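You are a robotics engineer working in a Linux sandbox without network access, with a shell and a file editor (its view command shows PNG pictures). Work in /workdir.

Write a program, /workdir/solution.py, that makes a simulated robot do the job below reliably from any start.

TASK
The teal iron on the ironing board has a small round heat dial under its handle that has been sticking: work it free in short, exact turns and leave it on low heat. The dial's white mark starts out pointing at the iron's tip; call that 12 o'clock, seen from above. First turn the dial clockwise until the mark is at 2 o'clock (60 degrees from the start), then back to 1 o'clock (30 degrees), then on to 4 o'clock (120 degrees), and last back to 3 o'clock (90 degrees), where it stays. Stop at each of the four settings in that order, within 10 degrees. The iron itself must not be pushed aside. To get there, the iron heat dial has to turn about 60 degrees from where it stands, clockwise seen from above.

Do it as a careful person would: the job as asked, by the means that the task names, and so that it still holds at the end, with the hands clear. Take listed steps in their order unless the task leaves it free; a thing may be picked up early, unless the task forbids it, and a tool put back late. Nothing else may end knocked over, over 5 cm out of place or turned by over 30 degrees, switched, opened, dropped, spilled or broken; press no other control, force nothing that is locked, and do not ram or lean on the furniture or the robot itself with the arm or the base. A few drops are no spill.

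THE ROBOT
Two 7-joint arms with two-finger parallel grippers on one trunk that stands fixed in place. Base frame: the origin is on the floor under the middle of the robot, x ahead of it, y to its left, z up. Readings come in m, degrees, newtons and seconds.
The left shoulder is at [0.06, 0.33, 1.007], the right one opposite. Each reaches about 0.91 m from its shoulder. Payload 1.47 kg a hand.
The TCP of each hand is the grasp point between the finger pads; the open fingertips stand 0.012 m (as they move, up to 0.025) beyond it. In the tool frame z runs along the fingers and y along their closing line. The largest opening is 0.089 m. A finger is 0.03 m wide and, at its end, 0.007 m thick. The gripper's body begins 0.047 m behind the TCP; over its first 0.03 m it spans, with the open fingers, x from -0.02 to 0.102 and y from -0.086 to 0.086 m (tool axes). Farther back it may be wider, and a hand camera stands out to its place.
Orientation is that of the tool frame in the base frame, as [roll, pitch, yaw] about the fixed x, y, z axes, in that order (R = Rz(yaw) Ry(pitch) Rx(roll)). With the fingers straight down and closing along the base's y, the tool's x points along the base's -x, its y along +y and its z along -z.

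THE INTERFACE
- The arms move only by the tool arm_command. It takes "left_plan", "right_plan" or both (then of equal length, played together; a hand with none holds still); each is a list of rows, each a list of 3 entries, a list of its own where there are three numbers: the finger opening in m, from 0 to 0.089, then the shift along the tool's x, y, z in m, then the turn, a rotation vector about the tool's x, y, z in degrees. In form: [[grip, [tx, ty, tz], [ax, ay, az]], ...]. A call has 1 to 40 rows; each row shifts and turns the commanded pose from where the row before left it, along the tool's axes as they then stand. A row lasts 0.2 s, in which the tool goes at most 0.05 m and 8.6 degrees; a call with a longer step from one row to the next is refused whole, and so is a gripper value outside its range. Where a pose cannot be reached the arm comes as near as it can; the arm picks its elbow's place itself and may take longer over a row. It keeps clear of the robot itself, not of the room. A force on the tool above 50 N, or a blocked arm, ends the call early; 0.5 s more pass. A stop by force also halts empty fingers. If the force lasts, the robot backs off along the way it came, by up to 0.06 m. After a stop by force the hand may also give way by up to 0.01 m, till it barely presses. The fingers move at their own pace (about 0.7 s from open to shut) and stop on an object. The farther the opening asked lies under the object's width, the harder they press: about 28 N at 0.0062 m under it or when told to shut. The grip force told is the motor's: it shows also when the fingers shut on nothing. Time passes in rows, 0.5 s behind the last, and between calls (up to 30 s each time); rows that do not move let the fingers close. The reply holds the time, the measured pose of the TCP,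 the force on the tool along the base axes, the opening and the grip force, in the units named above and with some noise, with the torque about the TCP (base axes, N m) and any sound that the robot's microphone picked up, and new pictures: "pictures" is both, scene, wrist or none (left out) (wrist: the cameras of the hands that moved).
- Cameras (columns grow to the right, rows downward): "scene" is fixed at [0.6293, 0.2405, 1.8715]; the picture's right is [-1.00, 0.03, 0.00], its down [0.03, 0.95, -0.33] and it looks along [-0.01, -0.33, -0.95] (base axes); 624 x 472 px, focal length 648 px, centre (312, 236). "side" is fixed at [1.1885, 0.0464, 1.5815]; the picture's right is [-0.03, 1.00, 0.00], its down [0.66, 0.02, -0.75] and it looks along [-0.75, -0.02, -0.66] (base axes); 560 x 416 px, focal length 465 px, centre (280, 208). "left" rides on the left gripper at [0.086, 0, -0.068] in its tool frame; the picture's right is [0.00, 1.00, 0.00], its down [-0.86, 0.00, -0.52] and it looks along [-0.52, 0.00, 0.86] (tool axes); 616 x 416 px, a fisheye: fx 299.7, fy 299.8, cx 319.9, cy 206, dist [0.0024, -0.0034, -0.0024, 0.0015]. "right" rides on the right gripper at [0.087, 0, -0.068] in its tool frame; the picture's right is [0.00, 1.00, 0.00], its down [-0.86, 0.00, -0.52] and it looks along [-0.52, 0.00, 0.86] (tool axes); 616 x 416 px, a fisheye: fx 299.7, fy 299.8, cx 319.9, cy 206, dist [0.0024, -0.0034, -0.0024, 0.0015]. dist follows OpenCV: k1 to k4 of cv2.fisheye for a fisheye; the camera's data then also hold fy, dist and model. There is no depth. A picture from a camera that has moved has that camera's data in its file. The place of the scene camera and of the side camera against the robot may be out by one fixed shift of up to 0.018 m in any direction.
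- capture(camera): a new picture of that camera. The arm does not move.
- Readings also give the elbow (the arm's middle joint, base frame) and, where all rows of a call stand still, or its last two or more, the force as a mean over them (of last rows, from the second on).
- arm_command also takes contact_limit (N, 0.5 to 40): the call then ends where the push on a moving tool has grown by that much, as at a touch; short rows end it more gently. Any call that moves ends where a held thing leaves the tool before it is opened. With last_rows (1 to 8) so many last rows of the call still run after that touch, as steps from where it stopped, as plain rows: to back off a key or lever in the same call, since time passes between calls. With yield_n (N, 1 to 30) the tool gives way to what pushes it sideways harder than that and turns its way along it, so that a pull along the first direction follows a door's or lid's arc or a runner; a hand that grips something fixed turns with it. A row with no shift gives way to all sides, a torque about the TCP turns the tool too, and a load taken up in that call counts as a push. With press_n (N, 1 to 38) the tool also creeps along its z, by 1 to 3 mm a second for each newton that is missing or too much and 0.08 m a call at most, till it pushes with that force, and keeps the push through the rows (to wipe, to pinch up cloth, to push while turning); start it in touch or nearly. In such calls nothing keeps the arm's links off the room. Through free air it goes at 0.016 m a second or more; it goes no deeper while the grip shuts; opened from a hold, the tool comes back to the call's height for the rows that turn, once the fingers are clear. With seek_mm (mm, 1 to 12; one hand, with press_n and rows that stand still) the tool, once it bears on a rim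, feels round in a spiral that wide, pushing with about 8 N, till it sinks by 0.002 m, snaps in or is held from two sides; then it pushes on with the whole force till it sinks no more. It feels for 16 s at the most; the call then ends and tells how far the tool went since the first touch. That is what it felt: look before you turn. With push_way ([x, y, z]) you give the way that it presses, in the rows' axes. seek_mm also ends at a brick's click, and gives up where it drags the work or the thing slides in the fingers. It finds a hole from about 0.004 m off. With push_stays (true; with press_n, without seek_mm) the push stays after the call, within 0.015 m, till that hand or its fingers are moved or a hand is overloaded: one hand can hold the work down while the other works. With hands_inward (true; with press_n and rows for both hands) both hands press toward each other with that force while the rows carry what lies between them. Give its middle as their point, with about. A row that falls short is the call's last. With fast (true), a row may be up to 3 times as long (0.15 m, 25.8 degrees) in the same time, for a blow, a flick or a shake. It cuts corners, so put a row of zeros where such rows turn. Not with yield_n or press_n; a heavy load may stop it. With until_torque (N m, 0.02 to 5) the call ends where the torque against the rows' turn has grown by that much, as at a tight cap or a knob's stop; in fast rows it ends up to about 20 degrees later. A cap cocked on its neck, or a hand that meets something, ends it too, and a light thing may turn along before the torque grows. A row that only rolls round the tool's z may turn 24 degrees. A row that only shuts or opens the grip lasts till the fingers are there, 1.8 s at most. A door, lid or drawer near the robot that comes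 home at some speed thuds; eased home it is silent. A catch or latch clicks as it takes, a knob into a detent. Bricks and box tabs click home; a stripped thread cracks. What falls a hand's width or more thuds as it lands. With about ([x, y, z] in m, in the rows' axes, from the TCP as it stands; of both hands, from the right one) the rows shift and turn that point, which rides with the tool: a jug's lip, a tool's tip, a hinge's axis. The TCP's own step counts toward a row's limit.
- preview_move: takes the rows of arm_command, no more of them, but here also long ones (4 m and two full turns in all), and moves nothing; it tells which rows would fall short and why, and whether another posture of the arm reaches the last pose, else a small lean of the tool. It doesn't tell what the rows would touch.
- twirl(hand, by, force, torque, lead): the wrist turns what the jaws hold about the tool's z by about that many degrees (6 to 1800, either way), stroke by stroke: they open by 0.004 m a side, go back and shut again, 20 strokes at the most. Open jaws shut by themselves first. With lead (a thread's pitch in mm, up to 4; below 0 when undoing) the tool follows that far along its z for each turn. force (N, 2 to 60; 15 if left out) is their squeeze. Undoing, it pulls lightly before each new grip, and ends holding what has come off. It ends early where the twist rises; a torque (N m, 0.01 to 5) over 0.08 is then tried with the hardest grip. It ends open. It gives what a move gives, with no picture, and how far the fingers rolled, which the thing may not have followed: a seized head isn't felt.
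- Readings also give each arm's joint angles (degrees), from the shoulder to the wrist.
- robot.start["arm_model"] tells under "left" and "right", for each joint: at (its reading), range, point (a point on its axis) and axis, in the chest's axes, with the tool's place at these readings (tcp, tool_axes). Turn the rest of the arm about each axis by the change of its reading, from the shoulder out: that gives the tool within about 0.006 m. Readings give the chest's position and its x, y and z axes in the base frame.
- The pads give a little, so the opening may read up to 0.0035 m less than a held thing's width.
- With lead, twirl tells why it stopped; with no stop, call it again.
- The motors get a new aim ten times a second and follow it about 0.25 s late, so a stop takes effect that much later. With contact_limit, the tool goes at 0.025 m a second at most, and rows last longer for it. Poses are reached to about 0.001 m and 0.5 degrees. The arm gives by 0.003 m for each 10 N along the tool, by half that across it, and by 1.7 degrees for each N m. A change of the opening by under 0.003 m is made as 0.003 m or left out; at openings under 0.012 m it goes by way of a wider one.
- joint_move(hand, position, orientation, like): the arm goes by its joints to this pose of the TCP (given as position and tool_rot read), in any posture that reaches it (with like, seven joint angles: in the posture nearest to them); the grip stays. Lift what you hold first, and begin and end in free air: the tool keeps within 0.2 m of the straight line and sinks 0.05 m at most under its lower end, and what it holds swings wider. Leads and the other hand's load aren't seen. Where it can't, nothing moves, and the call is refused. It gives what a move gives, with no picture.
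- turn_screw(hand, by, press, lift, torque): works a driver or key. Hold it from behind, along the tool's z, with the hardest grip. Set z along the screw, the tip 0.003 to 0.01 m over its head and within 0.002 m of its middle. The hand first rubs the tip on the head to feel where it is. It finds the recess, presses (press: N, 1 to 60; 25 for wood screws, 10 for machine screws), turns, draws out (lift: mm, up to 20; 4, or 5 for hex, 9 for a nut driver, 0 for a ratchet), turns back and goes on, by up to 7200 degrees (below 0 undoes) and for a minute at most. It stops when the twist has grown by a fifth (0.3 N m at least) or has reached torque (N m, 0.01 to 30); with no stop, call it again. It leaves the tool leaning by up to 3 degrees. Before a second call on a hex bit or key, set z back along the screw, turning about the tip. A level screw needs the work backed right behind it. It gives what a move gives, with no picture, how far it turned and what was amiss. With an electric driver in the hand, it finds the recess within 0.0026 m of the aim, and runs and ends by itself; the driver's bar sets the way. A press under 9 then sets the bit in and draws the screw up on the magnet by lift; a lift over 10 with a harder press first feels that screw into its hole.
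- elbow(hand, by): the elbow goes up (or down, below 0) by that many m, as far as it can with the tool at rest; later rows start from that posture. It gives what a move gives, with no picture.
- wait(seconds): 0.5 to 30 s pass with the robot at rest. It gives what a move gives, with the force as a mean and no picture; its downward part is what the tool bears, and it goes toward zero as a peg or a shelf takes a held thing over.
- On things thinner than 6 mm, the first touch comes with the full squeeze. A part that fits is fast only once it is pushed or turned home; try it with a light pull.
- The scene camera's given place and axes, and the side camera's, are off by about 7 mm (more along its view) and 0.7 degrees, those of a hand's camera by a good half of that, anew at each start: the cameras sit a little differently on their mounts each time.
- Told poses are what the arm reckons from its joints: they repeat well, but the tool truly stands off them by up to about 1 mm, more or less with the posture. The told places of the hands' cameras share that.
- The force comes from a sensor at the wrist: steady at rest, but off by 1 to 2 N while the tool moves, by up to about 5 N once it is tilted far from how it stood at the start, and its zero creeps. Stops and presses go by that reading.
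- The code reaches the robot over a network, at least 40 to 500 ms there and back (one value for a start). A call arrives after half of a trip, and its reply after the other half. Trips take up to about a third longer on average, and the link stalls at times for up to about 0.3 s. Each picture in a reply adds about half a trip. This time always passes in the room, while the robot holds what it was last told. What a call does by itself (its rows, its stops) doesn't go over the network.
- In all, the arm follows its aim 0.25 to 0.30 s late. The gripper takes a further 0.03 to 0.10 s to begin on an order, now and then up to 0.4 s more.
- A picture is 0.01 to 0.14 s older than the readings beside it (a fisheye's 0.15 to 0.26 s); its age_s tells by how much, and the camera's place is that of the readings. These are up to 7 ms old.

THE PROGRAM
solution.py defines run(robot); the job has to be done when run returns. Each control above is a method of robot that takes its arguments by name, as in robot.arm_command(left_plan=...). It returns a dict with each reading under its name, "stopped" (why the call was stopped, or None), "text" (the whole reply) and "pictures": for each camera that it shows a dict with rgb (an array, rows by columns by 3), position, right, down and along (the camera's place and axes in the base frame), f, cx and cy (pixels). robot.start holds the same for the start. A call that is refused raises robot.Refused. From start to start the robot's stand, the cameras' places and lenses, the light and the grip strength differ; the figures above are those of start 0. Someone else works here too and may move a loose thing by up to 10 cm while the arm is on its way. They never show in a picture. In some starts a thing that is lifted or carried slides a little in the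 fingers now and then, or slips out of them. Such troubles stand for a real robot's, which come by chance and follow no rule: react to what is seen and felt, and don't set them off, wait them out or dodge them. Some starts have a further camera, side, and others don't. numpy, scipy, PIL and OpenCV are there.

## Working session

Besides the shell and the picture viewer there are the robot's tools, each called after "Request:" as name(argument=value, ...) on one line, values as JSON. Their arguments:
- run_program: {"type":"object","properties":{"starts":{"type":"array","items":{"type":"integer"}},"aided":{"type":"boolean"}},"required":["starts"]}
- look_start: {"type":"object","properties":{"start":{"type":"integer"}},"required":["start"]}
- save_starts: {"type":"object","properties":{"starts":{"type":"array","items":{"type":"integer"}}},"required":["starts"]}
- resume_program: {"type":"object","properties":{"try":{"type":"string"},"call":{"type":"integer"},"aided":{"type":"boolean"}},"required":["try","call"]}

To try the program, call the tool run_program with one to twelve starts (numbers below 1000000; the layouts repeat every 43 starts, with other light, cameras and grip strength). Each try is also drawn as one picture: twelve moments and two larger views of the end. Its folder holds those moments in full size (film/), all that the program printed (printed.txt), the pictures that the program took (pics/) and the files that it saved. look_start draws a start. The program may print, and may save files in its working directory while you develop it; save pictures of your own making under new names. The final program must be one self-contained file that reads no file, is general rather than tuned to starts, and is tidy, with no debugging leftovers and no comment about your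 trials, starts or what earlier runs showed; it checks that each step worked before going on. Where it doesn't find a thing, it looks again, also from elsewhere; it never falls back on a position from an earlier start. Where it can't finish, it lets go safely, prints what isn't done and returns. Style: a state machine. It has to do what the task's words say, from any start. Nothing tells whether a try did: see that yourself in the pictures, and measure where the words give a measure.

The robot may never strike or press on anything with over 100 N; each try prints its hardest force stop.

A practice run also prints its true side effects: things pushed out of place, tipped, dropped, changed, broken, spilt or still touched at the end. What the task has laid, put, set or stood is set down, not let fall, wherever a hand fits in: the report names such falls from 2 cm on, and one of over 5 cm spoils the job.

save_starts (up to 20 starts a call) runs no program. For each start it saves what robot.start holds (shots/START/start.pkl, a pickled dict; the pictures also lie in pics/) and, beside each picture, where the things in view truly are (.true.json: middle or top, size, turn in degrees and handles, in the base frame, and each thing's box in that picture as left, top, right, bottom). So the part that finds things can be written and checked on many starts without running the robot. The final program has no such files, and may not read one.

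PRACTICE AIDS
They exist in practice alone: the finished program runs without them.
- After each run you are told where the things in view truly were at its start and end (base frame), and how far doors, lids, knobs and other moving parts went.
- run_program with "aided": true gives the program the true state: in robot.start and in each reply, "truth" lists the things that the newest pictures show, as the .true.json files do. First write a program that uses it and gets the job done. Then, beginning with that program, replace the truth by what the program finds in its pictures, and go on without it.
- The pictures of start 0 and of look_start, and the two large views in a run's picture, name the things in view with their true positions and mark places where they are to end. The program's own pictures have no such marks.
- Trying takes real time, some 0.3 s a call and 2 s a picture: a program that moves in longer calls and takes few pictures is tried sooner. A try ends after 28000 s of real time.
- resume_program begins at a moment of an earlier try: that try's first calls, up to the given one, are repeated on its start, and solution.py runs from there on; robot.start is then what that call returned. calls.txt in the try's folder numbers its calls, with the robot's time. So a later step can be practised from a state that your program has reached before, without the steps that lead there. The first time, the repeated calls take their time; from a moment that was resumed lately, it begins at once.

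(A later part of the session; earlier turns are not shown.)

```bash
cd /workdir && cat final.py
```

```text
"""Work the iron's heat dial through its four settings and leave it on the last.

The hand comes in level from the iron's side, pinches the dial under the handle
and swings about the dial's axis in short strokes. After each stroke it lets go
and reads the white mark with its camera. Lengths are in m, angles in degrees.
"""
import itertools
from dataclasses import dataclass

import cv2
import numpy as np
from scipy.optimize import least_squares, minimize
from scipy.spatial.transform import Rotation

# The job: clockwise from the iron's tip, seen from above.
SETTINGS = (60.0, 30.0, 120.0, 90.0)
TOLERANCE = 3.0             # after the first stroke to a setting
WIDE_TOLERANCE = 6.0        # after a correcting stroke, which a detent may undo
STOP_SECONDS = 2.0
REGRIP_ANGLES = (15.0, 45.0, 75.0, 105.0)  # between the hours, so never on a setting
IRON_LEEWAY = (0.01, 5.0)   # the shift and the turn within which the iron is in its place

# The iron's shape from the middle of the dial's top: toward the tip, aside, up.
BODY = np.array([(-0.125, 0.052, -0.075), (-0.06, 0.057, -0.075), (0.02, 0.052, -0.075),
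                 (0.09, 0.033, -0.075), (0.155, 0.002, -0.075), (0.145, 0.002, -0.05),
                 (-0.12, 0.03, -0.008), (0.0, 0.027, -0.008), (0.06, 0.012, -0.01)])
HANDLE = np.array([(-0.105, 0, -0.005), (-0.103, 0, 0.025), (-0.07, 0, 0.05),
                   (0.0, 0, 0.047), (0.06, 0, 0.043), (0.085, 0, -0.015)])
HANDLE_RADIUS = 0.015
DIAL_RADIUS = 0.0204
DIAL_TOP_RADIUS = 0.0195
DIAL_HEIGHT = 0.0062
MARK_RADII = np.linspace(0.009, 0.017, 9)
MARK_HEIGHT = 0.0026  # over the rim of the dial's top

# How the hand works under the handle.
DIP = 2.0                   # of the fingers below the level
GRIP_DEPTH = 0.014          # of the dial's axis beyond the TCP
TOUCH_HEIGHT = 0.0082       # of the TCP over the dial's top as the fingers meet the body
CLEARANCE = 0.0022          # under the fingers: half their play between body and handle
SWING_LIMITS = (-24, 20)    # from square to the iron toward its tip, before the hand nears a post
LONGEST_STROKE = 35.0
TURN_STEP, SWING_STEP = 1.5, 3.0  # a row, with the dial and without it
MOST_TORQUE = 0.3           # N m; more would turn the whole iron
WIDE, LOOSE, TIGHT = 0.089, 0.05, 0.034

# Stations of the hand, each as (back from the dial, over its top, dip).
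LOOKOUTS = ((0.25, 0.076, 30.0), (0.28, 0.06, 28.0), (0.22, 0.09, 34.0))
APPROACH = ((0.15, 0.056, 20.0),
            (0.09, TOUCH_HEIGHT + CLEARANCE, DIP),
            (0.055, TOUCH_HEIGHT + CLEARANCE, DIP))

# The robot.
ELBOW_UP = [10.0, 10.0, -15.0, 120.0, 90.0, 45.0, -110.0]
JOINT_MARGIN = 4.0
HAND_LENGTH = 0.25
# The wrist sensor's zero drifts as the hand turns: so much is added to a limit for each degree.
SENSOR_DRIFT = {"contact_limit": 0.06, "until_torque": 0.008}
# Straight stretches of a finger's outline in its hand's camera, from one end to
# the other, each as (tool x, outward from the pad, back from the fingertip).
FINGER_EDGES = (((0.0157, 0.0028, 0.0), (0.0157, 0.005, 0.0), 3),
                ((-0.011, -0.0001, -0.001), (0.011, -0.0001, -0.001), 12),
                ((-0.0147, -0.0001, 0.033), (-0.0147, -0.0001, 0.006), 12),
                ((0.0157, 0.0068, 0.0015), (0.0157, 0.0068, 0.011), 6))
FINGER_OFFSET = np.array([0.0015, 0.0, -0.0015])

UP = np.array([0.0, 0.0, 1.0])


class Setback(Exception):
    """A step did not work."""


# ---------------------------------------------------------------- geometry

def unit(vectors):
    return vectors / np.linalg.norm(vectors, axis=-1, keepdims=True)


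def wrap(angle):
    return (angle + 180.0) % 360.0 - 180.0


def direction(heading):
    """Level unit vectors for headings, counted anticlockwise from the base's x."""
    angle = np.radians(heading)
    return np.stack([np.cos(angle), np.sin(angle), np.zeros_like(angle)], axis=-1)


def heading_of(vector):
    return np.degrees(np.arctan2(vector[1], vector[0]))


def turn_matrix(turn):
    return Rotation.from_rotvec(turn, degrees=True).as_matrix()


def turn_vector(matrix):
    return Rotation.from_matrix(matrix).as_rotvec(degrees=True)


def cube(half, step):
    """A grid of shifts that fills a cube."""
    line = np.arange(-half, half + step / 2, step)
    return np.stack(np.meshgrid(line, line, line), axis=-1).reshape(-1, 3)


@dataclass
class Pose:
    place: np.ndarray
    axes: np.ndarray

    @classmethod
    def facing(cls, point, heading, back, rise, dip):
        """The tool `back` short of a point and `rise` over it, with its camera on top."""
        ahead = direction(heading)
        sine, cosine = np.sin(np.radians(dip)), np.cos(np.radians(dip))
        x, z = sine * ahead + cosine * UP, cosine * ahead - sine * UP
        return cls(point - back * ahead + rise * UP, np.column_stack([x, np.cross(z, x), z]))

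    def then(self, inner):
        return Pose(self.place + self.axes @ inner.place, self.axes @ inner.axes)

    def seen_from(self, outer):
        return Pose(outer.axes.T @ (self.place - outer.place), outer.axes.T @ self.axes)

    def toward(self, other, share):
        return Pose(self.place + share * (other.place - self.place),
                    self.axes @ turn_matrix(share * turn_vector(self.axes.T @ other.axes)))


@dataclass
class Iron:
    dial: np.ndarray  # the middle of the dial's top
    tip: float        # the heading of the tip

    def points(self, local):
        return self.dial + local @ turn_matrix(self.tip * UP).T


# ------------------------------------------------------------------ vision

class View:
    """A picture with the pose of its camera."""

    def __init__(self, picture, pose=None):
        self.rgb = picture["rgb"].astype(np.float32)
        told = np.column_stack([picture[axis] for axis in ("right", "down", "along")])
        self.pose = pose or Pose(np.array(picture["position"]), told)
        self.focal = np.array([picture["f"], picture.get("fy", picture["f"])])
        self.middle = np.array([picture["cx"], picture["cy"]])
        self.fisheye = picture["dist"] if picture.get("model") == "fisheye" else None

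    def _radius(self, angle):
        if self.fisheye is None:
            return np.tan(np.minimum(angle, 1.4))
        return angle * np.polyval([*self.fisheye[::-1], 1.0], np.minimum(angle, 1.5) ** 2)

    def project(self, points):
        local = (points - self.pose.place) @ self.pose.axes
        aside = np.linalg.norm(local[..., :2], axis=-1, keepdims=True) + 1e-12
        radius = self._radius(np.arctan2(aside, local[..., 2:]))
        return self.middle + self.focal * local[..., :2] / aside * radius

    def ray(self, pixel):
        flat = (pixel - self.middle) / self.focal
        radius = np.linalg.norm(flat) + 1e-12
        angles = np.linspace(0.0, 1.4, 400)
        angle = np.interp(radius, self._radius(angles), angles)
        return self.pose.axes @ np.append(flat / radius * np.sin(angle), np.cos(angle))

    def outline(self, points, tangents):
        """The pixels of an outline, and its normals, to the left of the tangents."""
        pixels = self.project(points)
        along = unit(self.project(points + 1e-4 * tangents) - pixels)
        return pixels, along[..., ::-1] * [1, -1]


def sample(image, pixels):
    return cv2.remap(image, pixels.astype(np.float32), None, cv2.INTER_LINEAR,
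                     borderMode=cv2.BORDER_REPLICATE)


def best_shift(view, image, points, tangents, shifts, span):
    """The shift of an outline that leaves the image brightest outside against inside."""
    normals = view.outline(points, tangents)[1] * span
    pixels = view.project(points + shifts[:, None])
    contrast = sample(image, pixels + normals) - sample(image, pixels - normals)
    return shifts[contrast.mean(axis=1).argmax()]


def find_edges(image, pixels, normals, reach):
    """Where the image rises most steeply along each normal, and by how much."""
    steps = np.arange(-reach - 2, reach + 2.01, 0.25)
    lines = pixels[:, None] + steps[:, None] * normals[:, None]
    beside = normals[:, None, ::-1] * [1, -1]
    profiles = np.mean([sample(image, lines + k * beside) for k in (-1, 0, 1)], axis=0)
    rise = profiles[:, 8:] - profiles[:, :-8]
    around = rise[:, 4:-4].argmax(axis=1)[:, None] + np.arange(9)
    peaks = np.take_along_axis(rise, around, axis=1)
    weights = np.maximum(peaks - 0.6 * peaks[:, 4:5], 0) + 1e-9
    offsets = (steps[4:-4][around] * weights).sum(axis=1) / weights.sum(axis=1)
    return pixels + offsets[:, None] * normals, peaks[:, 4]


def fit_outlines(images, outlines, stiffness):
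    """Fit the unknowns of `outlines(unknowns)`, one outline an image, to their edges.

    The unknowns start at zero, and `stiffness` draws each of them back there.
    Returns them with the share of the outlines that then lies on a clear edge.
    """
    unknowns = np.zeros(len(stiffness))
    for reach in (5, 3, 2):
        lines = outlines(unknowns)
        found = [find_edges(image, *line, reach) for image, line in zip(images, lines)]
        edges, rises = map(np.concatenate, zip(*found))
        normals = np.concatenate([line[1] for line in lines])
        weights = np.clip(rises / 20.0, 0.0, 1.0)

        def misses(trial):
            pixels = np.concatenate([line[0] for line in outlines(trial)])
            return ((pixels - edges) * normals).sum(axis=1)

        unknowns = least_squares(lambda trial: np.append(misses(trial) * weights, trial * stiffness),
                                 unknowns, loss="soft_l1", f_scale=0.3).x
    return unknowns, np.mean((np.abs(misses(unknowns)) < 1.2) & (rises > 5.0))


def finger_outline(gap):
    """Points and tangents on both fingers in the tool frame; the tips move on an arc."""
    tip = np.sqrt(0.055 ** 2 - (gap / 2 - 0.009) ** 2) - 0.03
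    points, tangents = [], []
    for side, (first, last, count) in itertools.product((1, -1), FINGER_EDGES):
        edge = np.linspace(first, last, count) * [1, side, -1]
        points.append(edge + [0, side * gap / 2, tip] + FINGER_OFFSET)
        tangents.append(np.tile(side * unit(edge[-1] - edge[0]), (count, 1)))
    return np.concatenate(points), np.concatenate(tangents)


def calibrate_mount(views, gaps):
    """The camera's true pose in the tool frame, from views of the fingers in that frame."""
    greys = [view.rgb.mean(axis=2) for view in views]
    fingers = [finger_outline(gap) for gap in gaps]
    told = views[0].pose
    shift = best_shift(views[0], np.log(greys[0] + 10), *fingers[0], cube(0.0195, 0.0015), 3.0)

    def mount(change):
        return Pose(told.place - shift + change[:3] / 1000, turn_matrix(change[3:]) @ told.axes)

    def outlines(change):
        for view in views:
            view.pose = mount(change)
        return [view.outline(*finger) for view, finger in zip(views, fingers)]

    change, support = fit_outlines(greys, outlines, np.array([0, 0, 0, 0.5, 0.5, 0.5]))
    if support < 0.8:
        raise Setback("the fingers' outline is unclear in the hand's camera")
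    return mount(change)


def teal_mask(rgb):
    smooth = cv2.GaussianBlur(rgb, (0, 0), 1.0)
    level = smooth.mean(axis=2)
    pale = ((level > np.percentile(level, 80)) & (smooth.max(axis=2) < 250)
            & (smooth[..., 0] > 0.8 * smooth[..., 1]))
    white = np.median(smooth[pale], axis=0) if pale.any() else np.ones(3)
    red, green, blue = np.moveaxis(smooth * white.mean() / white, 2, 0)
    tint = green - red
    return ((tint > 0.13 * green + 4) & (np.abs(blue - green) < 0.55 * tint)).astype(np.uint8)


def overlap(view, mask, iron):
    """How well the iron's body, less its handle, covers the teal around it: 0 to 1."""
    body = view.project(iron.points(np.concatenate([BODY, BODY * [1, -1, 1]])))
    pad = 0.3 * np.ptp(body, axis=0).max()
    size = mask.shape[::-1]
    low = np.clip(body.min(axis=0) - pad, 0, size).astype(int)
    high = np.clip(body.max(axis=0) + pad, 0, size).astype(int)
    teal = mask[low[1]:high[1], low[0]:high[0]]
    if not teal.any():
        return 0.0
    drawn = np.zeros_like(teal)
    cv2.fillConvexPoly(drawn, cv2.convexHull(np.int32((body - low) * 16)), 1, shift=4)
    handle = iron.points(HANDLE)
    width = 2 * HANDLE_RADIUS * view.focal[0] / np.linalg.norm(handle[3] - view.pose.place)
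    cv2.polylines(drawn, [np.int32((view.project(handle) - low) * 16)], False, 0,
                  int(np.clip(width, 1, 200)), shift=4)
    return np.count_nonzero(drawn & teal) / np.count_nonzero(drawn | teal)


def teal_spots(views, masks):
    """Places for a teal thing: by a patch's size, and where the rays of two patches meet."""
    rays, spots = [], []
    for view, mask in zip(views, masks):
        _, _, stats, middles = cv2.connectedComponentsWithStats(mask)
        areas = stats[1:, cv2.CC_STAT_AREA]
        for index in np.argsort(-areas)[:3]:
            if areas[index] > 80:
                ray = view.ray(middles[index + 1])
                rays.append((view.pose.place, ray))
                spots.append(view.pose.place + ray * view.focal[0] * np.sqrt(0.016 / areas[index]))
    for (eye, ray), (other_eye, other_ray) in itertools.combinations(rays, 2):
        depths = np.linalg.lstsq(np.column_stack([ray, -other_ray]), other_eye - eye, rcond=None)[0]
        ends = eye + depths[0] * ray, other_eye + depths[1] * other_ray
        if depths.min() > 0.1 and np.linalg.norm(ends[0] - ends[1]) < 0.06:
            spots.append(np.mean(ends, axis=0))
    return spots


def locate_iron(views, least_overlap):
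    """The iron's pose to about a centimetre; None unless two views, or the only one, agree."""
    masks = [teal_mask(view.rgb) for view in views]

    def overlaps(iron):
        return [overlap(view, mask, iron) for view, mask in zip(views, masks)]

    def polish(rough):
        def changed(change):
            return Iron(rough.dial + 0.015 * change[:3], rough.tip + 10 * change[3])

        options = {"initial_simplex": np.vstack([np.zeros(4), np.eye(4)]), "xatol": 0.02, "fatol": 1e-3}
        return changed(minimize(lambda change: -sum(overlaps(changed(change))), np.zeros(4),
                                method="Nelder-Mead", options=options).x)

    spots = teal_spots(views, masks)
    if not spots:
        return None
    rough = [max((Iron(spot + 0.035 * UP, tip) for spot in spots), key=lambda iron: sum(overlaps(iron)))
             for tip in np.arange(0.0, 360.0, 30.0)]
    rough.sort(key=lambda iron: -sum(overlaps(iron)))
    best = polish(max(map(polish, rough[:5]), key=lambda iron: sum(overlaps(iron))))
    return best if min(sorted(overlaps(best))[-2:]) > least_overlap else None


def dial_outline(dial, eye):
    """Points and tangents on the near half of the dial's foot and the far half of its top."""
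    facing = heading_of(eye - dial)
    near = direction(facing + np.linspace(-75, 75, 26))
    far = direction(facing + np.linspace(100, 260, 26))
    points = np.concatenate([DIAL_RADIUS * near - DIAL_HEIGHT * UP, DIAL_TOP_RADIUS * far])
    return dial + points, np.cross(np.concatenate([near, far]), UP)
< truncated lines 343-416 >
...lace, 4 * turn_vector(miss.axes), 0.01 * (trial - joints)])

        fit = least_squares(misses, joints, max_nfev=30)
        free = (fit.x > np.minimum(low + margin, joints - 1)) & (fit.x < np.maximum(high - margin, joints + 1))
        return free.all() and np.abs(fit.fun[:6]).max() < 0.5

    def follow(self, poses, **limits):
        """Go through the poses, one a row, and settle. False if a limit ended the move."""
        if not all(self.reaches(pose, JOINT_MARGIN) for pose in poses[::-3]):
            raise Setback("the arm cannot get there in its posture")
        turned = np.linalg.norm(turn_vector(poses[-1].seen_from(self.aim).axes))
        limits = {name: float(limit + SENSOR_DRIFT[name] * turned) for name, limit in limits.items()}
        rows = []
        for pose in [*poses, poses[-1], poses[-1]]:
            step = pose.seen_from(self.aim)
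            rows.append([self.grip, step.place.tolist(), turn_vector(step.axes).tolist()])
            self.aim = pose
        self.reply = self.robot.arm_command(**{f"{self.side}_plan": rows}, **limits)
        if self.reply["stopped"] or np.linalg.norm(self.pose.place - self.aim.place) > 0.006:
            self.aim = self.pose
            return False
        if self.grip > TIGHT:  # a free hand shows how far the reckoned aim has strayed
            self.aim = self.aim.toward(self.pose, 0.3)
        return True

    def line(self, goal, step=0.025):
        whole = goal.seen_from(self.aim)
        count = int(max(np.linalg.norm(whole.place) / step, np.linalg.norm(turn_vector(whole.axes)) / 5)) + 1
        return [self.aim.toward(goal, share) for share in np.linspace(0, 1, count + 1)[1:]]

    def go_through(self, poses, **limits):
        if not self.follow(poses, **limits):
            raise Setback(f"the hand fell short: {self.reply['stopped']}")

    def go(self, goal, **limits):
        self.go_through(self.line(goal), **limits)

    def travel(self, goal):
        """Go by the joints, into a posture with the elbow and wrist above the hand."""
        angles = Rotation.from_matrix(goal.axes).as_euler("xyz", degrees=True)
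        self.reply = self.robot.joint_move(hand=self.side, position=goal.place.tolist(),
                                           orientation=angles.tolist(), like=ELBOW_UP)
        self.aim = self.pose
        if self.reply["stopped"] or np.linalg.norm(self.aim.place - goal.place) > 0.01:
            raise Setback("the arm did not get to its lookout")

    def set_grip(self, grip):
        self.grip = grip
        self.reply = self.robot.arm_command(**{f"{self.side}_plan": [[grip, [0, 0, 0], [0, 0, 0]]] * 3})
        if self.reply["stopped"]:
            self.aim = self.pose
            raise Setback(f"the fingers were stopped: {self.reply['stopped']}")

    def look(self):
        return View(take_picture(self.robot, self.side), self.pose.then(self.mount))


def take_picture(robot, camera):
    return robot.capture(camera=camera)["pictures"][camera]


# ----------------------------------------------------------- state machine

def next_stop(angle, setting, longest):
    """Where a stroke from this angle ends: on the setting, or else between two hours."""
    if abs(setting - angle) <= longest:
        return setting
    way = np.sign(setting - angle)
    ahead = [stop for stop in REGRIP_ANGLES if WIDE_TOLERANCE < way * (stop - angle) <= longest]
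    return max(ahead, key=lambda stop: way * stop, default=angle + way * longest)


class DialJob:
    """Each state is a method that does one step, checks it and returns the next state."""

    MOST_SETBACKS = 6
    MOST_STROKES = 24

    def __init__(self, robot):
        self.robot = robot
        self.arms = [Arm(robot, side) for side in ("left", "right")]
        self.arm = None         # the one that does the work
        self.iron = None
        self.flank = None       # 1 or -1: the side of the iron that the hand comes from
        self.entry = 0.0        # the swing at which it comes
        self.stations = []      # those still ahead on its way in
        self.height = None      # of the TCP over the dial's top
        self.home = None        # the iron as seen from the lookout before the first stroke
        self.seat = None        # the dial's place as the fingers came round it
        self.angle = 0.0        # of the dial, as last read
        self.goal = 0.0         # of the last stroke
        self.tolerance = TOLERANCE
        self.settings = list(SETTINGS)
        self.setbacks = self.strokes = 0

    def run(self):
        state = self.find_iron
        while state:
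            try:
                state = state()
            except (Setback, self.robot.Refused) as setback:
                print(f"{state.__name__}: {setback}")
                self.setbacks += 1
                if state == self.give_up:
                    return
                state = self.recover if self.setbacks < self.MOST_SETBACKS else self.give_up

    # Poses. A swing counts from square to the iron, the hand going round toward the tip.

    def station(self, back, rise, dip, swing=None):
        swing = self.entry if swing is None else swing
        return Pose.facing(self.iron.dial, self.iron.tip + self.flank * (90 + swing), back, rise, dip)

    def lookout(self, higher=0.0):
        """Where the hand views the whole iron from: another place after each setback."""
        back, rise, dip = LOOKOUTS[self.setbacks % len(LOOKOUTS)]
        return self.station(back, rise + higher, dip, swing=0.0)

    def at_dial(self, swing):
        return self.station(GRIP_DEPTH, self.height, DIP, swing)

    @property
    def swing(self):
        return self.flank * wrap(self.arm.heading - self.iron.tip) - 90

    def arc(self, swing, step=SWING_STEP):
        count = int(abs(swing - self.swing) / step) + 1
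        return [self.at_dial(between) for between in np.linspace(self.swing, swing, count + 1)[1:]]

    def swing_range(self):
        """The middle and the width of the swing that both the iron and the arm allow."""
        swings = [swing for swing in np.linspace(*SWING_LIMITS, 12)
                  if self.arm.reaches(self.at_dial(swing), 2 * JOINT_MARGIN)]
        if len(swings) < 4:
            raise Setback("the arm has no room to swing about the dial")
        return (swings[0] + swings[-1]) / 2, swings[-1] - swings[0]

    def read_mark(self, view, dial):
        """The dial's angle, which has to lie on the way of the last stroke."""
        angle = wrap(self.iron.tip - mark_heading(view, dial))
        if not min(self.angle, self.goal) - 12 < angle < max(self.angle, self.goal) + 12:
            raise Setback(f"the mark reads {angle:.0f} degrees, where it cannot be")
        return angle

    def back_away(self):
        """Let go, draw the fingers straight out from under the handle, and rise."""
        arm = self.arm
        arm.set_grip(LOOSE)
        if np.linalg.norm(arm.aim.place - self.iron.dial) < 0.08:
            arm.go(Pose(arm.aim.place - 0.075 * direction(arm.heading), arm.aim.axes), contact_limit=4)
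        arm.go(self.lookout(), contact_limit=4)

    # Finding the iron

    def find_iron(self):
        iron = locate_iron([View(take_picture(self.robot, camera))
                            for camera in self.robot.start["pictures"]], 0.5)
        if not iron:
            return self.look_around
        self.iron = iron
        return self.go_to_lookout

    def look_around(self):
        """Raise the hands' cameras and turn them to either side."""
        for yaw in (0.0, 30.0, -30.0):
            views = [View(take_picture(self.robot, "scene"))]
            for arm in self.arms:
                rest = arm.aim
                turn = turn_matrix(yaw * UP) @ turn_matrix([0.0, -15.0, 0.0])
                raised = Pose(rest.place + 0.04 * UP, turn @ rest.axes)
                if arm.reaches(raised, 2 * JOINT_MARGIN):
                    arm.go(raised)
                    views.append(arm.look())
                    arm.go(rest)
            iron = locate_iron(views, 0.45)
            if iron:
                self.iron = iron
                return self.go_to_lookout
        raise Setback("the iron is not to be seen")

    def go_to_lookout(self):
        """Take the hand and the iron's side that leave the wrist nearest to its shoulder."""
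        def stretch(choice):
            arm, flank = choice
            wrist = self.iron.dial - HAND_LENGTH * direction(self.iron.tip + flank * 90)
            return np.linalg.norm(wrist - arm.shoulder)

        arm, self.flank = min(itertools.product([self.arm] if self.arm else self.arms, (1, -1)), key=stretch)
        arm.travel(self.lookout(higher=0.05))
        self.arm = arm
        return self.sight_iron

    def sight_iron(self):
        self.iron = self.iron_in(self.arm.look())
        self.arm.go(self.lookout(), contact_limit=4)
        return self.calibrate

    def iron_in(self, view):
        iron = locate_iron([view], 0.7)
        if not iron or abs(wrap(iron.tip - self.iron.tip)) > 60:
            raise Setback("the iron is not before the hand")
        return iron

    def calibrate(self):
        """Find how the camera sits on the hand, from the fingers against the board."""
        views, gaps = [], []
        for grip in (WIDE, LOOSE):
            self.arm.set_grip(grip)
            picture = take_picture(self.robot, self.arm.side)
            views.append(View(picture, View(picture).pose.seen_from(self.arm.pose)))
            gaps.append(self.arm.reading("finger_gap"))
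        self.arm.mount = calibrate_mount(views, gaps)
        return self.sight_dial

    def sight_dial(self):
        view = self.arm.look()
        iron = self.iron_in(view)
        self.iron = Iron(locate_dial(view, iron.dial, search=0.024), iron.tip)
        if self.strokes:
            self.angle = self.goal = wrap(self.iron.tip - mark_heading(view, self.iron.dial))
        else:
            self.home = Iron(self.iron.dial, self.iron.tip)
        return self.plan_approach if self.settings else self.check_result

    # Getting the fingers round the dial

    def plan_approach(self):
        self.height = TOUCH_HEIGHT + CLEARANCE
        self.entry = self.swing_range()[0]
        self.stations = list(APPROACH)
        return self.approach

    def approach(self):
        """Go one station nearer, and see that the dial is still where it was."""
        self.arm.go(self.station(*self.stations.pop(0)), contact_limit=3)
        view = self.arm.look()
        dial = locate_dial(view, self.iron.dial, search=0.006)
        if np.linalg.norm(dial - self.iron.dial) > 0.008:
            raise Setback("the iron has been moved")
        self.read_mark(view, dial)
        self.iron.dial = dial
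        return self.approach if self.stations else self.enter

    def enter(self):
        self.arm.go(self.at_dial(self.entry), contact_limit=2)
        return self.feel_height

    def feel_height(self):
        """Sink till the fingers touch the iron's body, then rise just clear of it."""
        arm = self.arm
        deepest = Pose(arm.aim.place - 3 * CLEARANCE * UP, arm.aim.axes)
        touched = not arm.follow(arm.line(deepest, step=0.0007), contact_limit=1.5)
        if touched:
            error = arm.pose.place[2] - self.iron.dial[2] - TOUCH_HEIGHT
            self.height += np.clip(error, -2 * CLEARANCE, CLEARANCE / 2)
        arm.go(self.at_dial(self.entry))
        if not touched:
            raise Setback("the iron's body is not under the fingers")
        self.seat = self.iron.dial
        return self.read_dial

    # Turning the dial

    def read_dial(self):
        """See where the dial is, so that the next grip is centred on it, and how it stands."""
        view = self.arm.look()
        self.iron.dial = locate_dial(view, self.iron.dial, height_known=True)
        if np.linalg.norm(self.iron.dial - self.seat) > IRON_LEEWAY[0]:
            raise Setback("the iron is shifting")
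        if not self.strokes:  # the unturned mark shows best where 12 o'clock is
            self.iron.tip -= self.read_mark(view, self.iron.dial)
        self.angle = self.read_mark(view, self.iron.dial)
        if abs(self.angle - self.settings[0]) <= self.tolerance:
            return self.stop_on_setting
        if self.goal == self.settings[0]:
            self.tolerance = WIDE_TOLERANCE
        return self.wind_up if self.strokes < self.MOST_STROKES else self.give_up

    def stop_on_setting(self):
        self.robot.wait(seconds=STOP_SECONDS)
        print(f"Stopped on {self.settings.pop(0):.0f} degrees: the mark reads {self.angle:.1f}.")
        self.tolerance = TOLERANCE
        return self.wind_up if self.settings else self.withdraw

    def wind_up(self):
        """Swing the open fingers to where the next stroke begins."""
        middle, width = self.swing_range()
        self.goal = next_stop(self.angle, self.settings[0], min(width, LONGEST_STROKE))
        self.arm.go_through(self.arc(middle + self.flank * (self.goal - self.angle) / 2), contact_limit=2)
        return self.grip_dial

    def grip_dial(self):
        self.arm.set_grip(TIGHT)
        if abs(self.arm.reading("finger_gap") - 2 * DIAL_RADIUS) > 0.004:
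            raise Setback("the fingers do not hold the dial")
        return self.turn_dial

    def turn_dial(self):
        self.strokes += 1
        self.arm.go_through(self.arc(self.swing - self.flank * (self.goal - self.angle), TURN_STEP),
                            until_torque=MOST_TORQUE)
        return self.release_dial

    def release_dial(self):
        self.arm.set_grip(LOOSE)
        if self.arm.reading("finger_gap") < LOOSE - 0.004:
            raise Setback("the fingers did not open")
        return self.read_dial

    # Ending

    def withdraw(self):
        self.arm.go_through(self.arc(self.entry), contact_limit=2)
        self.back_away()
        return self.sight_dial

    def check_result(self):
        if abs(self.angle - SETTINGS[-1]) > WIDE_TOLERANCE:
            self.settings = [SETTINGS[-1]]
            raise Setback("the dial has not stayed on its last setting")
        shift, turn = np.linalg.norm(self.iron.dial - self.home.dial), abs(wrap(self.iron.tip - self.home.tip))
        if shift > IRON_LEEWAY[0] or turn > IRON_LEEWAY[1]:
            print(f"The dial is set, but the iron has moved by {1000 * shift:.0f} mm and {turn:.0f} degrees.")
        else:
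            print(f"Done: the mark reads {self.angle:.1f} degrees, and the iron is in its place.")
        return None

    def recover(self):
        if self.arm:
            self.back_away()
        return self.find_iron

    def give_up(self):
        left = ", ".join(f"{setting:.0f}" for setting in self.settings)
        print(f"Not done: the stops at {left} degrees." if left else "Not done: the last check of the dial.")
        if self.arm:
            self.back_away()
        return None


def run(robot):
    DialJob(robot).run()
```

```bash
cd /workdir && cat logwrap.py; echo -----; cat strokes.py; ls runs | tail -30
```

```text
# ---- development logging
import inspect, pickle
_out=[]
def _log(*a): _out.append(' '.join(str(x) for x in a))
_fit=fit_outlines; _sup=[]
def fit_outlines(*a):
    r=_fit(*a); _sup.append((len(a[2]),round(float(r[1]),2))); return r
_ld=locate_dial; _seen=[]
def locate_dial(view,expected,**k):
    r=_ld(view,expected,**k); _log('      seen',((r-expected)*1000).round(1),'sup',_sup[-1])
    if k.get('height_known'): _seen.append(np.linalg.norm(r-expected)*1000)
    return r
class _Log:
    def __init__(self, robot):
        self._r = robot; self.start = robot.start; self.Refused = robot.Refused; self.job=None; self.n=0; self.all=[]; self.stops=[]
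    def __getattr__(self, name):
        f = getattr(self._r, name)
        def call(**k):
            r = f(**k); self.n+=1
            st=[fr.function for fr in inspect.stack() if fr.function in vars(DialJob) and fr.function!='run']
            r['tag']=st[-1] if st else ''; r['call']=name; self.all.append(r)
            tr={t['name']:t for t in r.get('truth',[])}
            j=self.job
            if name=='capture':
                if r['tag']=='read_dial': self.stops.append(tr.get('iron heat dial',{}).get('now'))
                _log('%3d %-12s'%(self.n,r['tag']),'TRUTH',tr.get('iron heat dial',{}).get('now'),tr.get('iron heat dial',{}).get('centre'),tr.get('iron',{}).get('centre'),tr.get('iron',{}).get('yaw'),tr.get('iron',{}).get('tilt'),'est',j.iron and (j.iron.dial.round(4),round(float(j.iron.tip),1)),'h',j.height)
            elif name!='wait':
                R=Rotation.from_euler('xyz',r['left_tool_rot'],degrees=True).as_matrix()
                p=np.array(r['left_position']); piv=p+0.014*R[:,2]
                _log('%3d %-12s'%(self.n,r['tag']),'piv',piv[:2].round(4),'z',p[2],'hd %.1f'%heading_of(R[:,2]),'dip %.1f'%-np.degrees(np.arcsin(R[2,2])),'roll %.1f'%np.degrees(np.arcsin(R[2,1])),'F',(np.array(r['left_ft_force'])@R).round(1),'M',r['left_moment'],r['left_finger_gap'],r['left_grip_force'],np.round(r['left_joint angles']).astype(int),(r['stopped'] or '')[:40])
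            return r
        return call
def run(robot):
    np.set_printoptions(suppress=True,linewidth=200)
    L=_Log(robot); L.job=DialJob(L)
    try: L.job.run()
    finally:
        pickle.dump(L.all,open('views.pkl','wb')); open('log.txt','w').write('\n'.join(_out))
        print('true pauses',L.stops,'| felt %.1f'%(1000*(L.job.height-TOUCH_HEIGHT-CLEARANCE)),'| steps',np.round(_seen,1),'| min support',min(s for n,s in _sup if n==3),min(s for n,s in _sup if n==6))
-----
import re,sys,glob,numpy as np
for f in sys.argv[1:]:
    L=open(f+'/log.txt').read().split('\n')
    print(f)
    last=np.zeros(3); F0=None; rows=[]
    g=lambda pat,l: np.array([float(x) for x in re.search(pat,l).group(1).replace(',',' ').split()])
    for i,l in enumerate(L):
        if ' wind_up ' in l and 'piv' in l: F0=g(r'F \[(.*?)\]',l); h0=g(r'hd (\S+)',l)[0]; p0=g(r'piv \[(.*?)\]',l); z0=g(r' z (\S+)',l)[0]; d0=g(r'dip (\S+)',l)[0]
        if ' grip_dial ' in l: Fg=g(r'F \[(.*?)\]',l)-F0
        if ' turn_dial ' in l: Ft=g(r'F \[(.*?)\]',l); h1=g(r'hd (\S+)',l)[0]; p1=g(r'piv \[(.*?)\]',l); z1=g(r' z (\S+)',l)[0]; d1=g(r'dip (\S+)',l)[0]
        if ' release_dial ' in l:
            Ft=Ft-g(r'F \[(.*?)\]',l)
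            s=g(r'seen \[(.*?)\]',L[i+2])
            print('   %5.0f->%4.0f Fg %-18s Ft %-18s dp %-13s dz %4.1f ddip %4.1f  iron step %s'%(h0,h1,Fg.round(1),Ft.round(1),((p1-p0)*1000).round(1),(z1-z0)*1000,d1-d0,(s-last)[:2].round(1)), '<<<' if np.linalg.norm(s-last)>0.9 else '')
008_start109
008_start110
008_start111
008_start112
009_start102
010_start102
011_start101
011_start102
011_start107
011_start113
011_start114
011_start115
011_start116
011_start117
011_start118
011_start119
011_start120
011_start121
012_start101
012_start102
012_start105
012_start108
012_start111
012_start114
012_start117
012_start119
012_start121
012_start122
012_start123
012_start124
```

```bash
cd /workdir && sed -n 338,422p final.py
```

```text
    near = direction(facing + np.linspace(-75, 75, 26))
    far = direction(facing + np.linspace(100, 260, 26))
    points = np.concatenate([DIAL_RADIUS * near - DIAL_HEIGHT * UP, DIAL_TOP_RADIUS * far])
    return dial + points, np.cross(np.concatenate([near, far]), UP)


def locate_dial(view, expected, search=0.0, height_known=False):
    """The middle of the dial's top near where it is expected: it is the least red thing there."""
    red = np.ascontiguousarray(view.rgb[..., 0])
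    if search:
        shifts = cube(search, search / 12)
        paleness = np.minimum(red / (view.rgb[..., 1] + 5), 0.75)
        expected = expected + best_shift(view, paleness, *dial_outline(expected, view.pose.place), shifts, 2.5)
    change, support = fit_outlines(
        [red], lambda shift: [view.outline(*dial_outline(expected + shift / 1000, view.pose.place))],
        np.array([0, 0, 100.0 if height_known else 0]))
    if support < 0.6:
        raise Setback("the dial is not to be seen where it should be")
    return expected + change / 1000


def mark_heading(view, dial):
    """The heading in which the dial's white mark points."""
    headings = np.arange(0.0, 360.0, 1.0)
    spokes = dial + MARK_HEIGHT * UP + MARK_RADII[:, None] * direction(headings)[:, None]
    red, green, _ = np.moveaxis(sample(view.rgb, view.project(spokes)), 2, 0)
    whiteness = (red / (green + 5)).mean(axis=1)
    around = whiteness.argmax() + np.arange(-20, 21)
    peak = whiteness[around % 360]
    floor = np.median(whiteness)
    if peak.max() - floor < 0.2:
        raise Setback("the dial's mark is not to be seen")
    return np.average(around, weights=np.maximum(peak - (peak.max() + floor) / 2, 0))


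# --------------------------------------------------------------------- arm

class Arm:
    """One arm: its last readings, the pose that it is told to hold, and its camera."""

    def __init__(self, robot, side):
        self.robot, self.side = robot, side
        self.reply = robot.start
        self.aim = self.pose
        self.grip = WIDE
        self.mount = View(robot.start["pictures"][side]).pose.seen_from(self.pose)
        self.model = robot.start["arm_model"][side]
        self.chest = Pose(np.array(robot.start["chest position"]), np.array(robot.start["chest axes"]).T)
        self.shoulder = self.chest.place + self.chest.axes @ self.model["point"][1]

    def reading(self, name):
        return self.reply[f"{self.side}_{name}"]

    @property
    def pose(self):
        turn = Rotation.from_euler("xyz", self.reading("tool_rot"), degrees=True)
        return Pose(np.array(self.reading("position")), turn.as_matrix())

    @property
    def heading(self):
        return heading_of(self.aim.axes[:, 2])

    def _tool_at(self, joints):
        tool = Pose(np.array(self.model["tcp"]), np.array(self.model["tool_axes"]).T)
        links = zip(self.model["axis"], self.model["point"], joints - self.model["at"])
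        for axis, point, angle in reversed(list(links)):
            turn = turn_matrix(angle * np.array(axis))
            tool = Pose(point - turn @ point, turn).then(tool)
        return self.chest.then(tool)

    def reaches(self, pose, margin):
        """Whether the arm gets there in its posture: at a joint's end it would swing over."""
        joints = np.array(self.reading("joint angles"))
        low, high = np.array(self.model["range"]).T

        def misses(trial):
            miss = self._tool_at(trial).seen_from(pose)
            return np.concatenate([1000 * miss.place, 4 * turn_vector(miss.axes), 0.01 * (trial - joints)])

        fit = least_squares(misses, joints, max_nfev=30)
        free = (fit.x > np.minimum(low + margin, joints - 1)) & (fit.x < np.maximum(high - margin, joints + 1))
        return free.all() and np.abs(fit.fun[:6]).max() < 0.5

    def follow(self, poses, **limits):
        """Go through the poses, one a row, and settle. False if a limit ended the move."""
```

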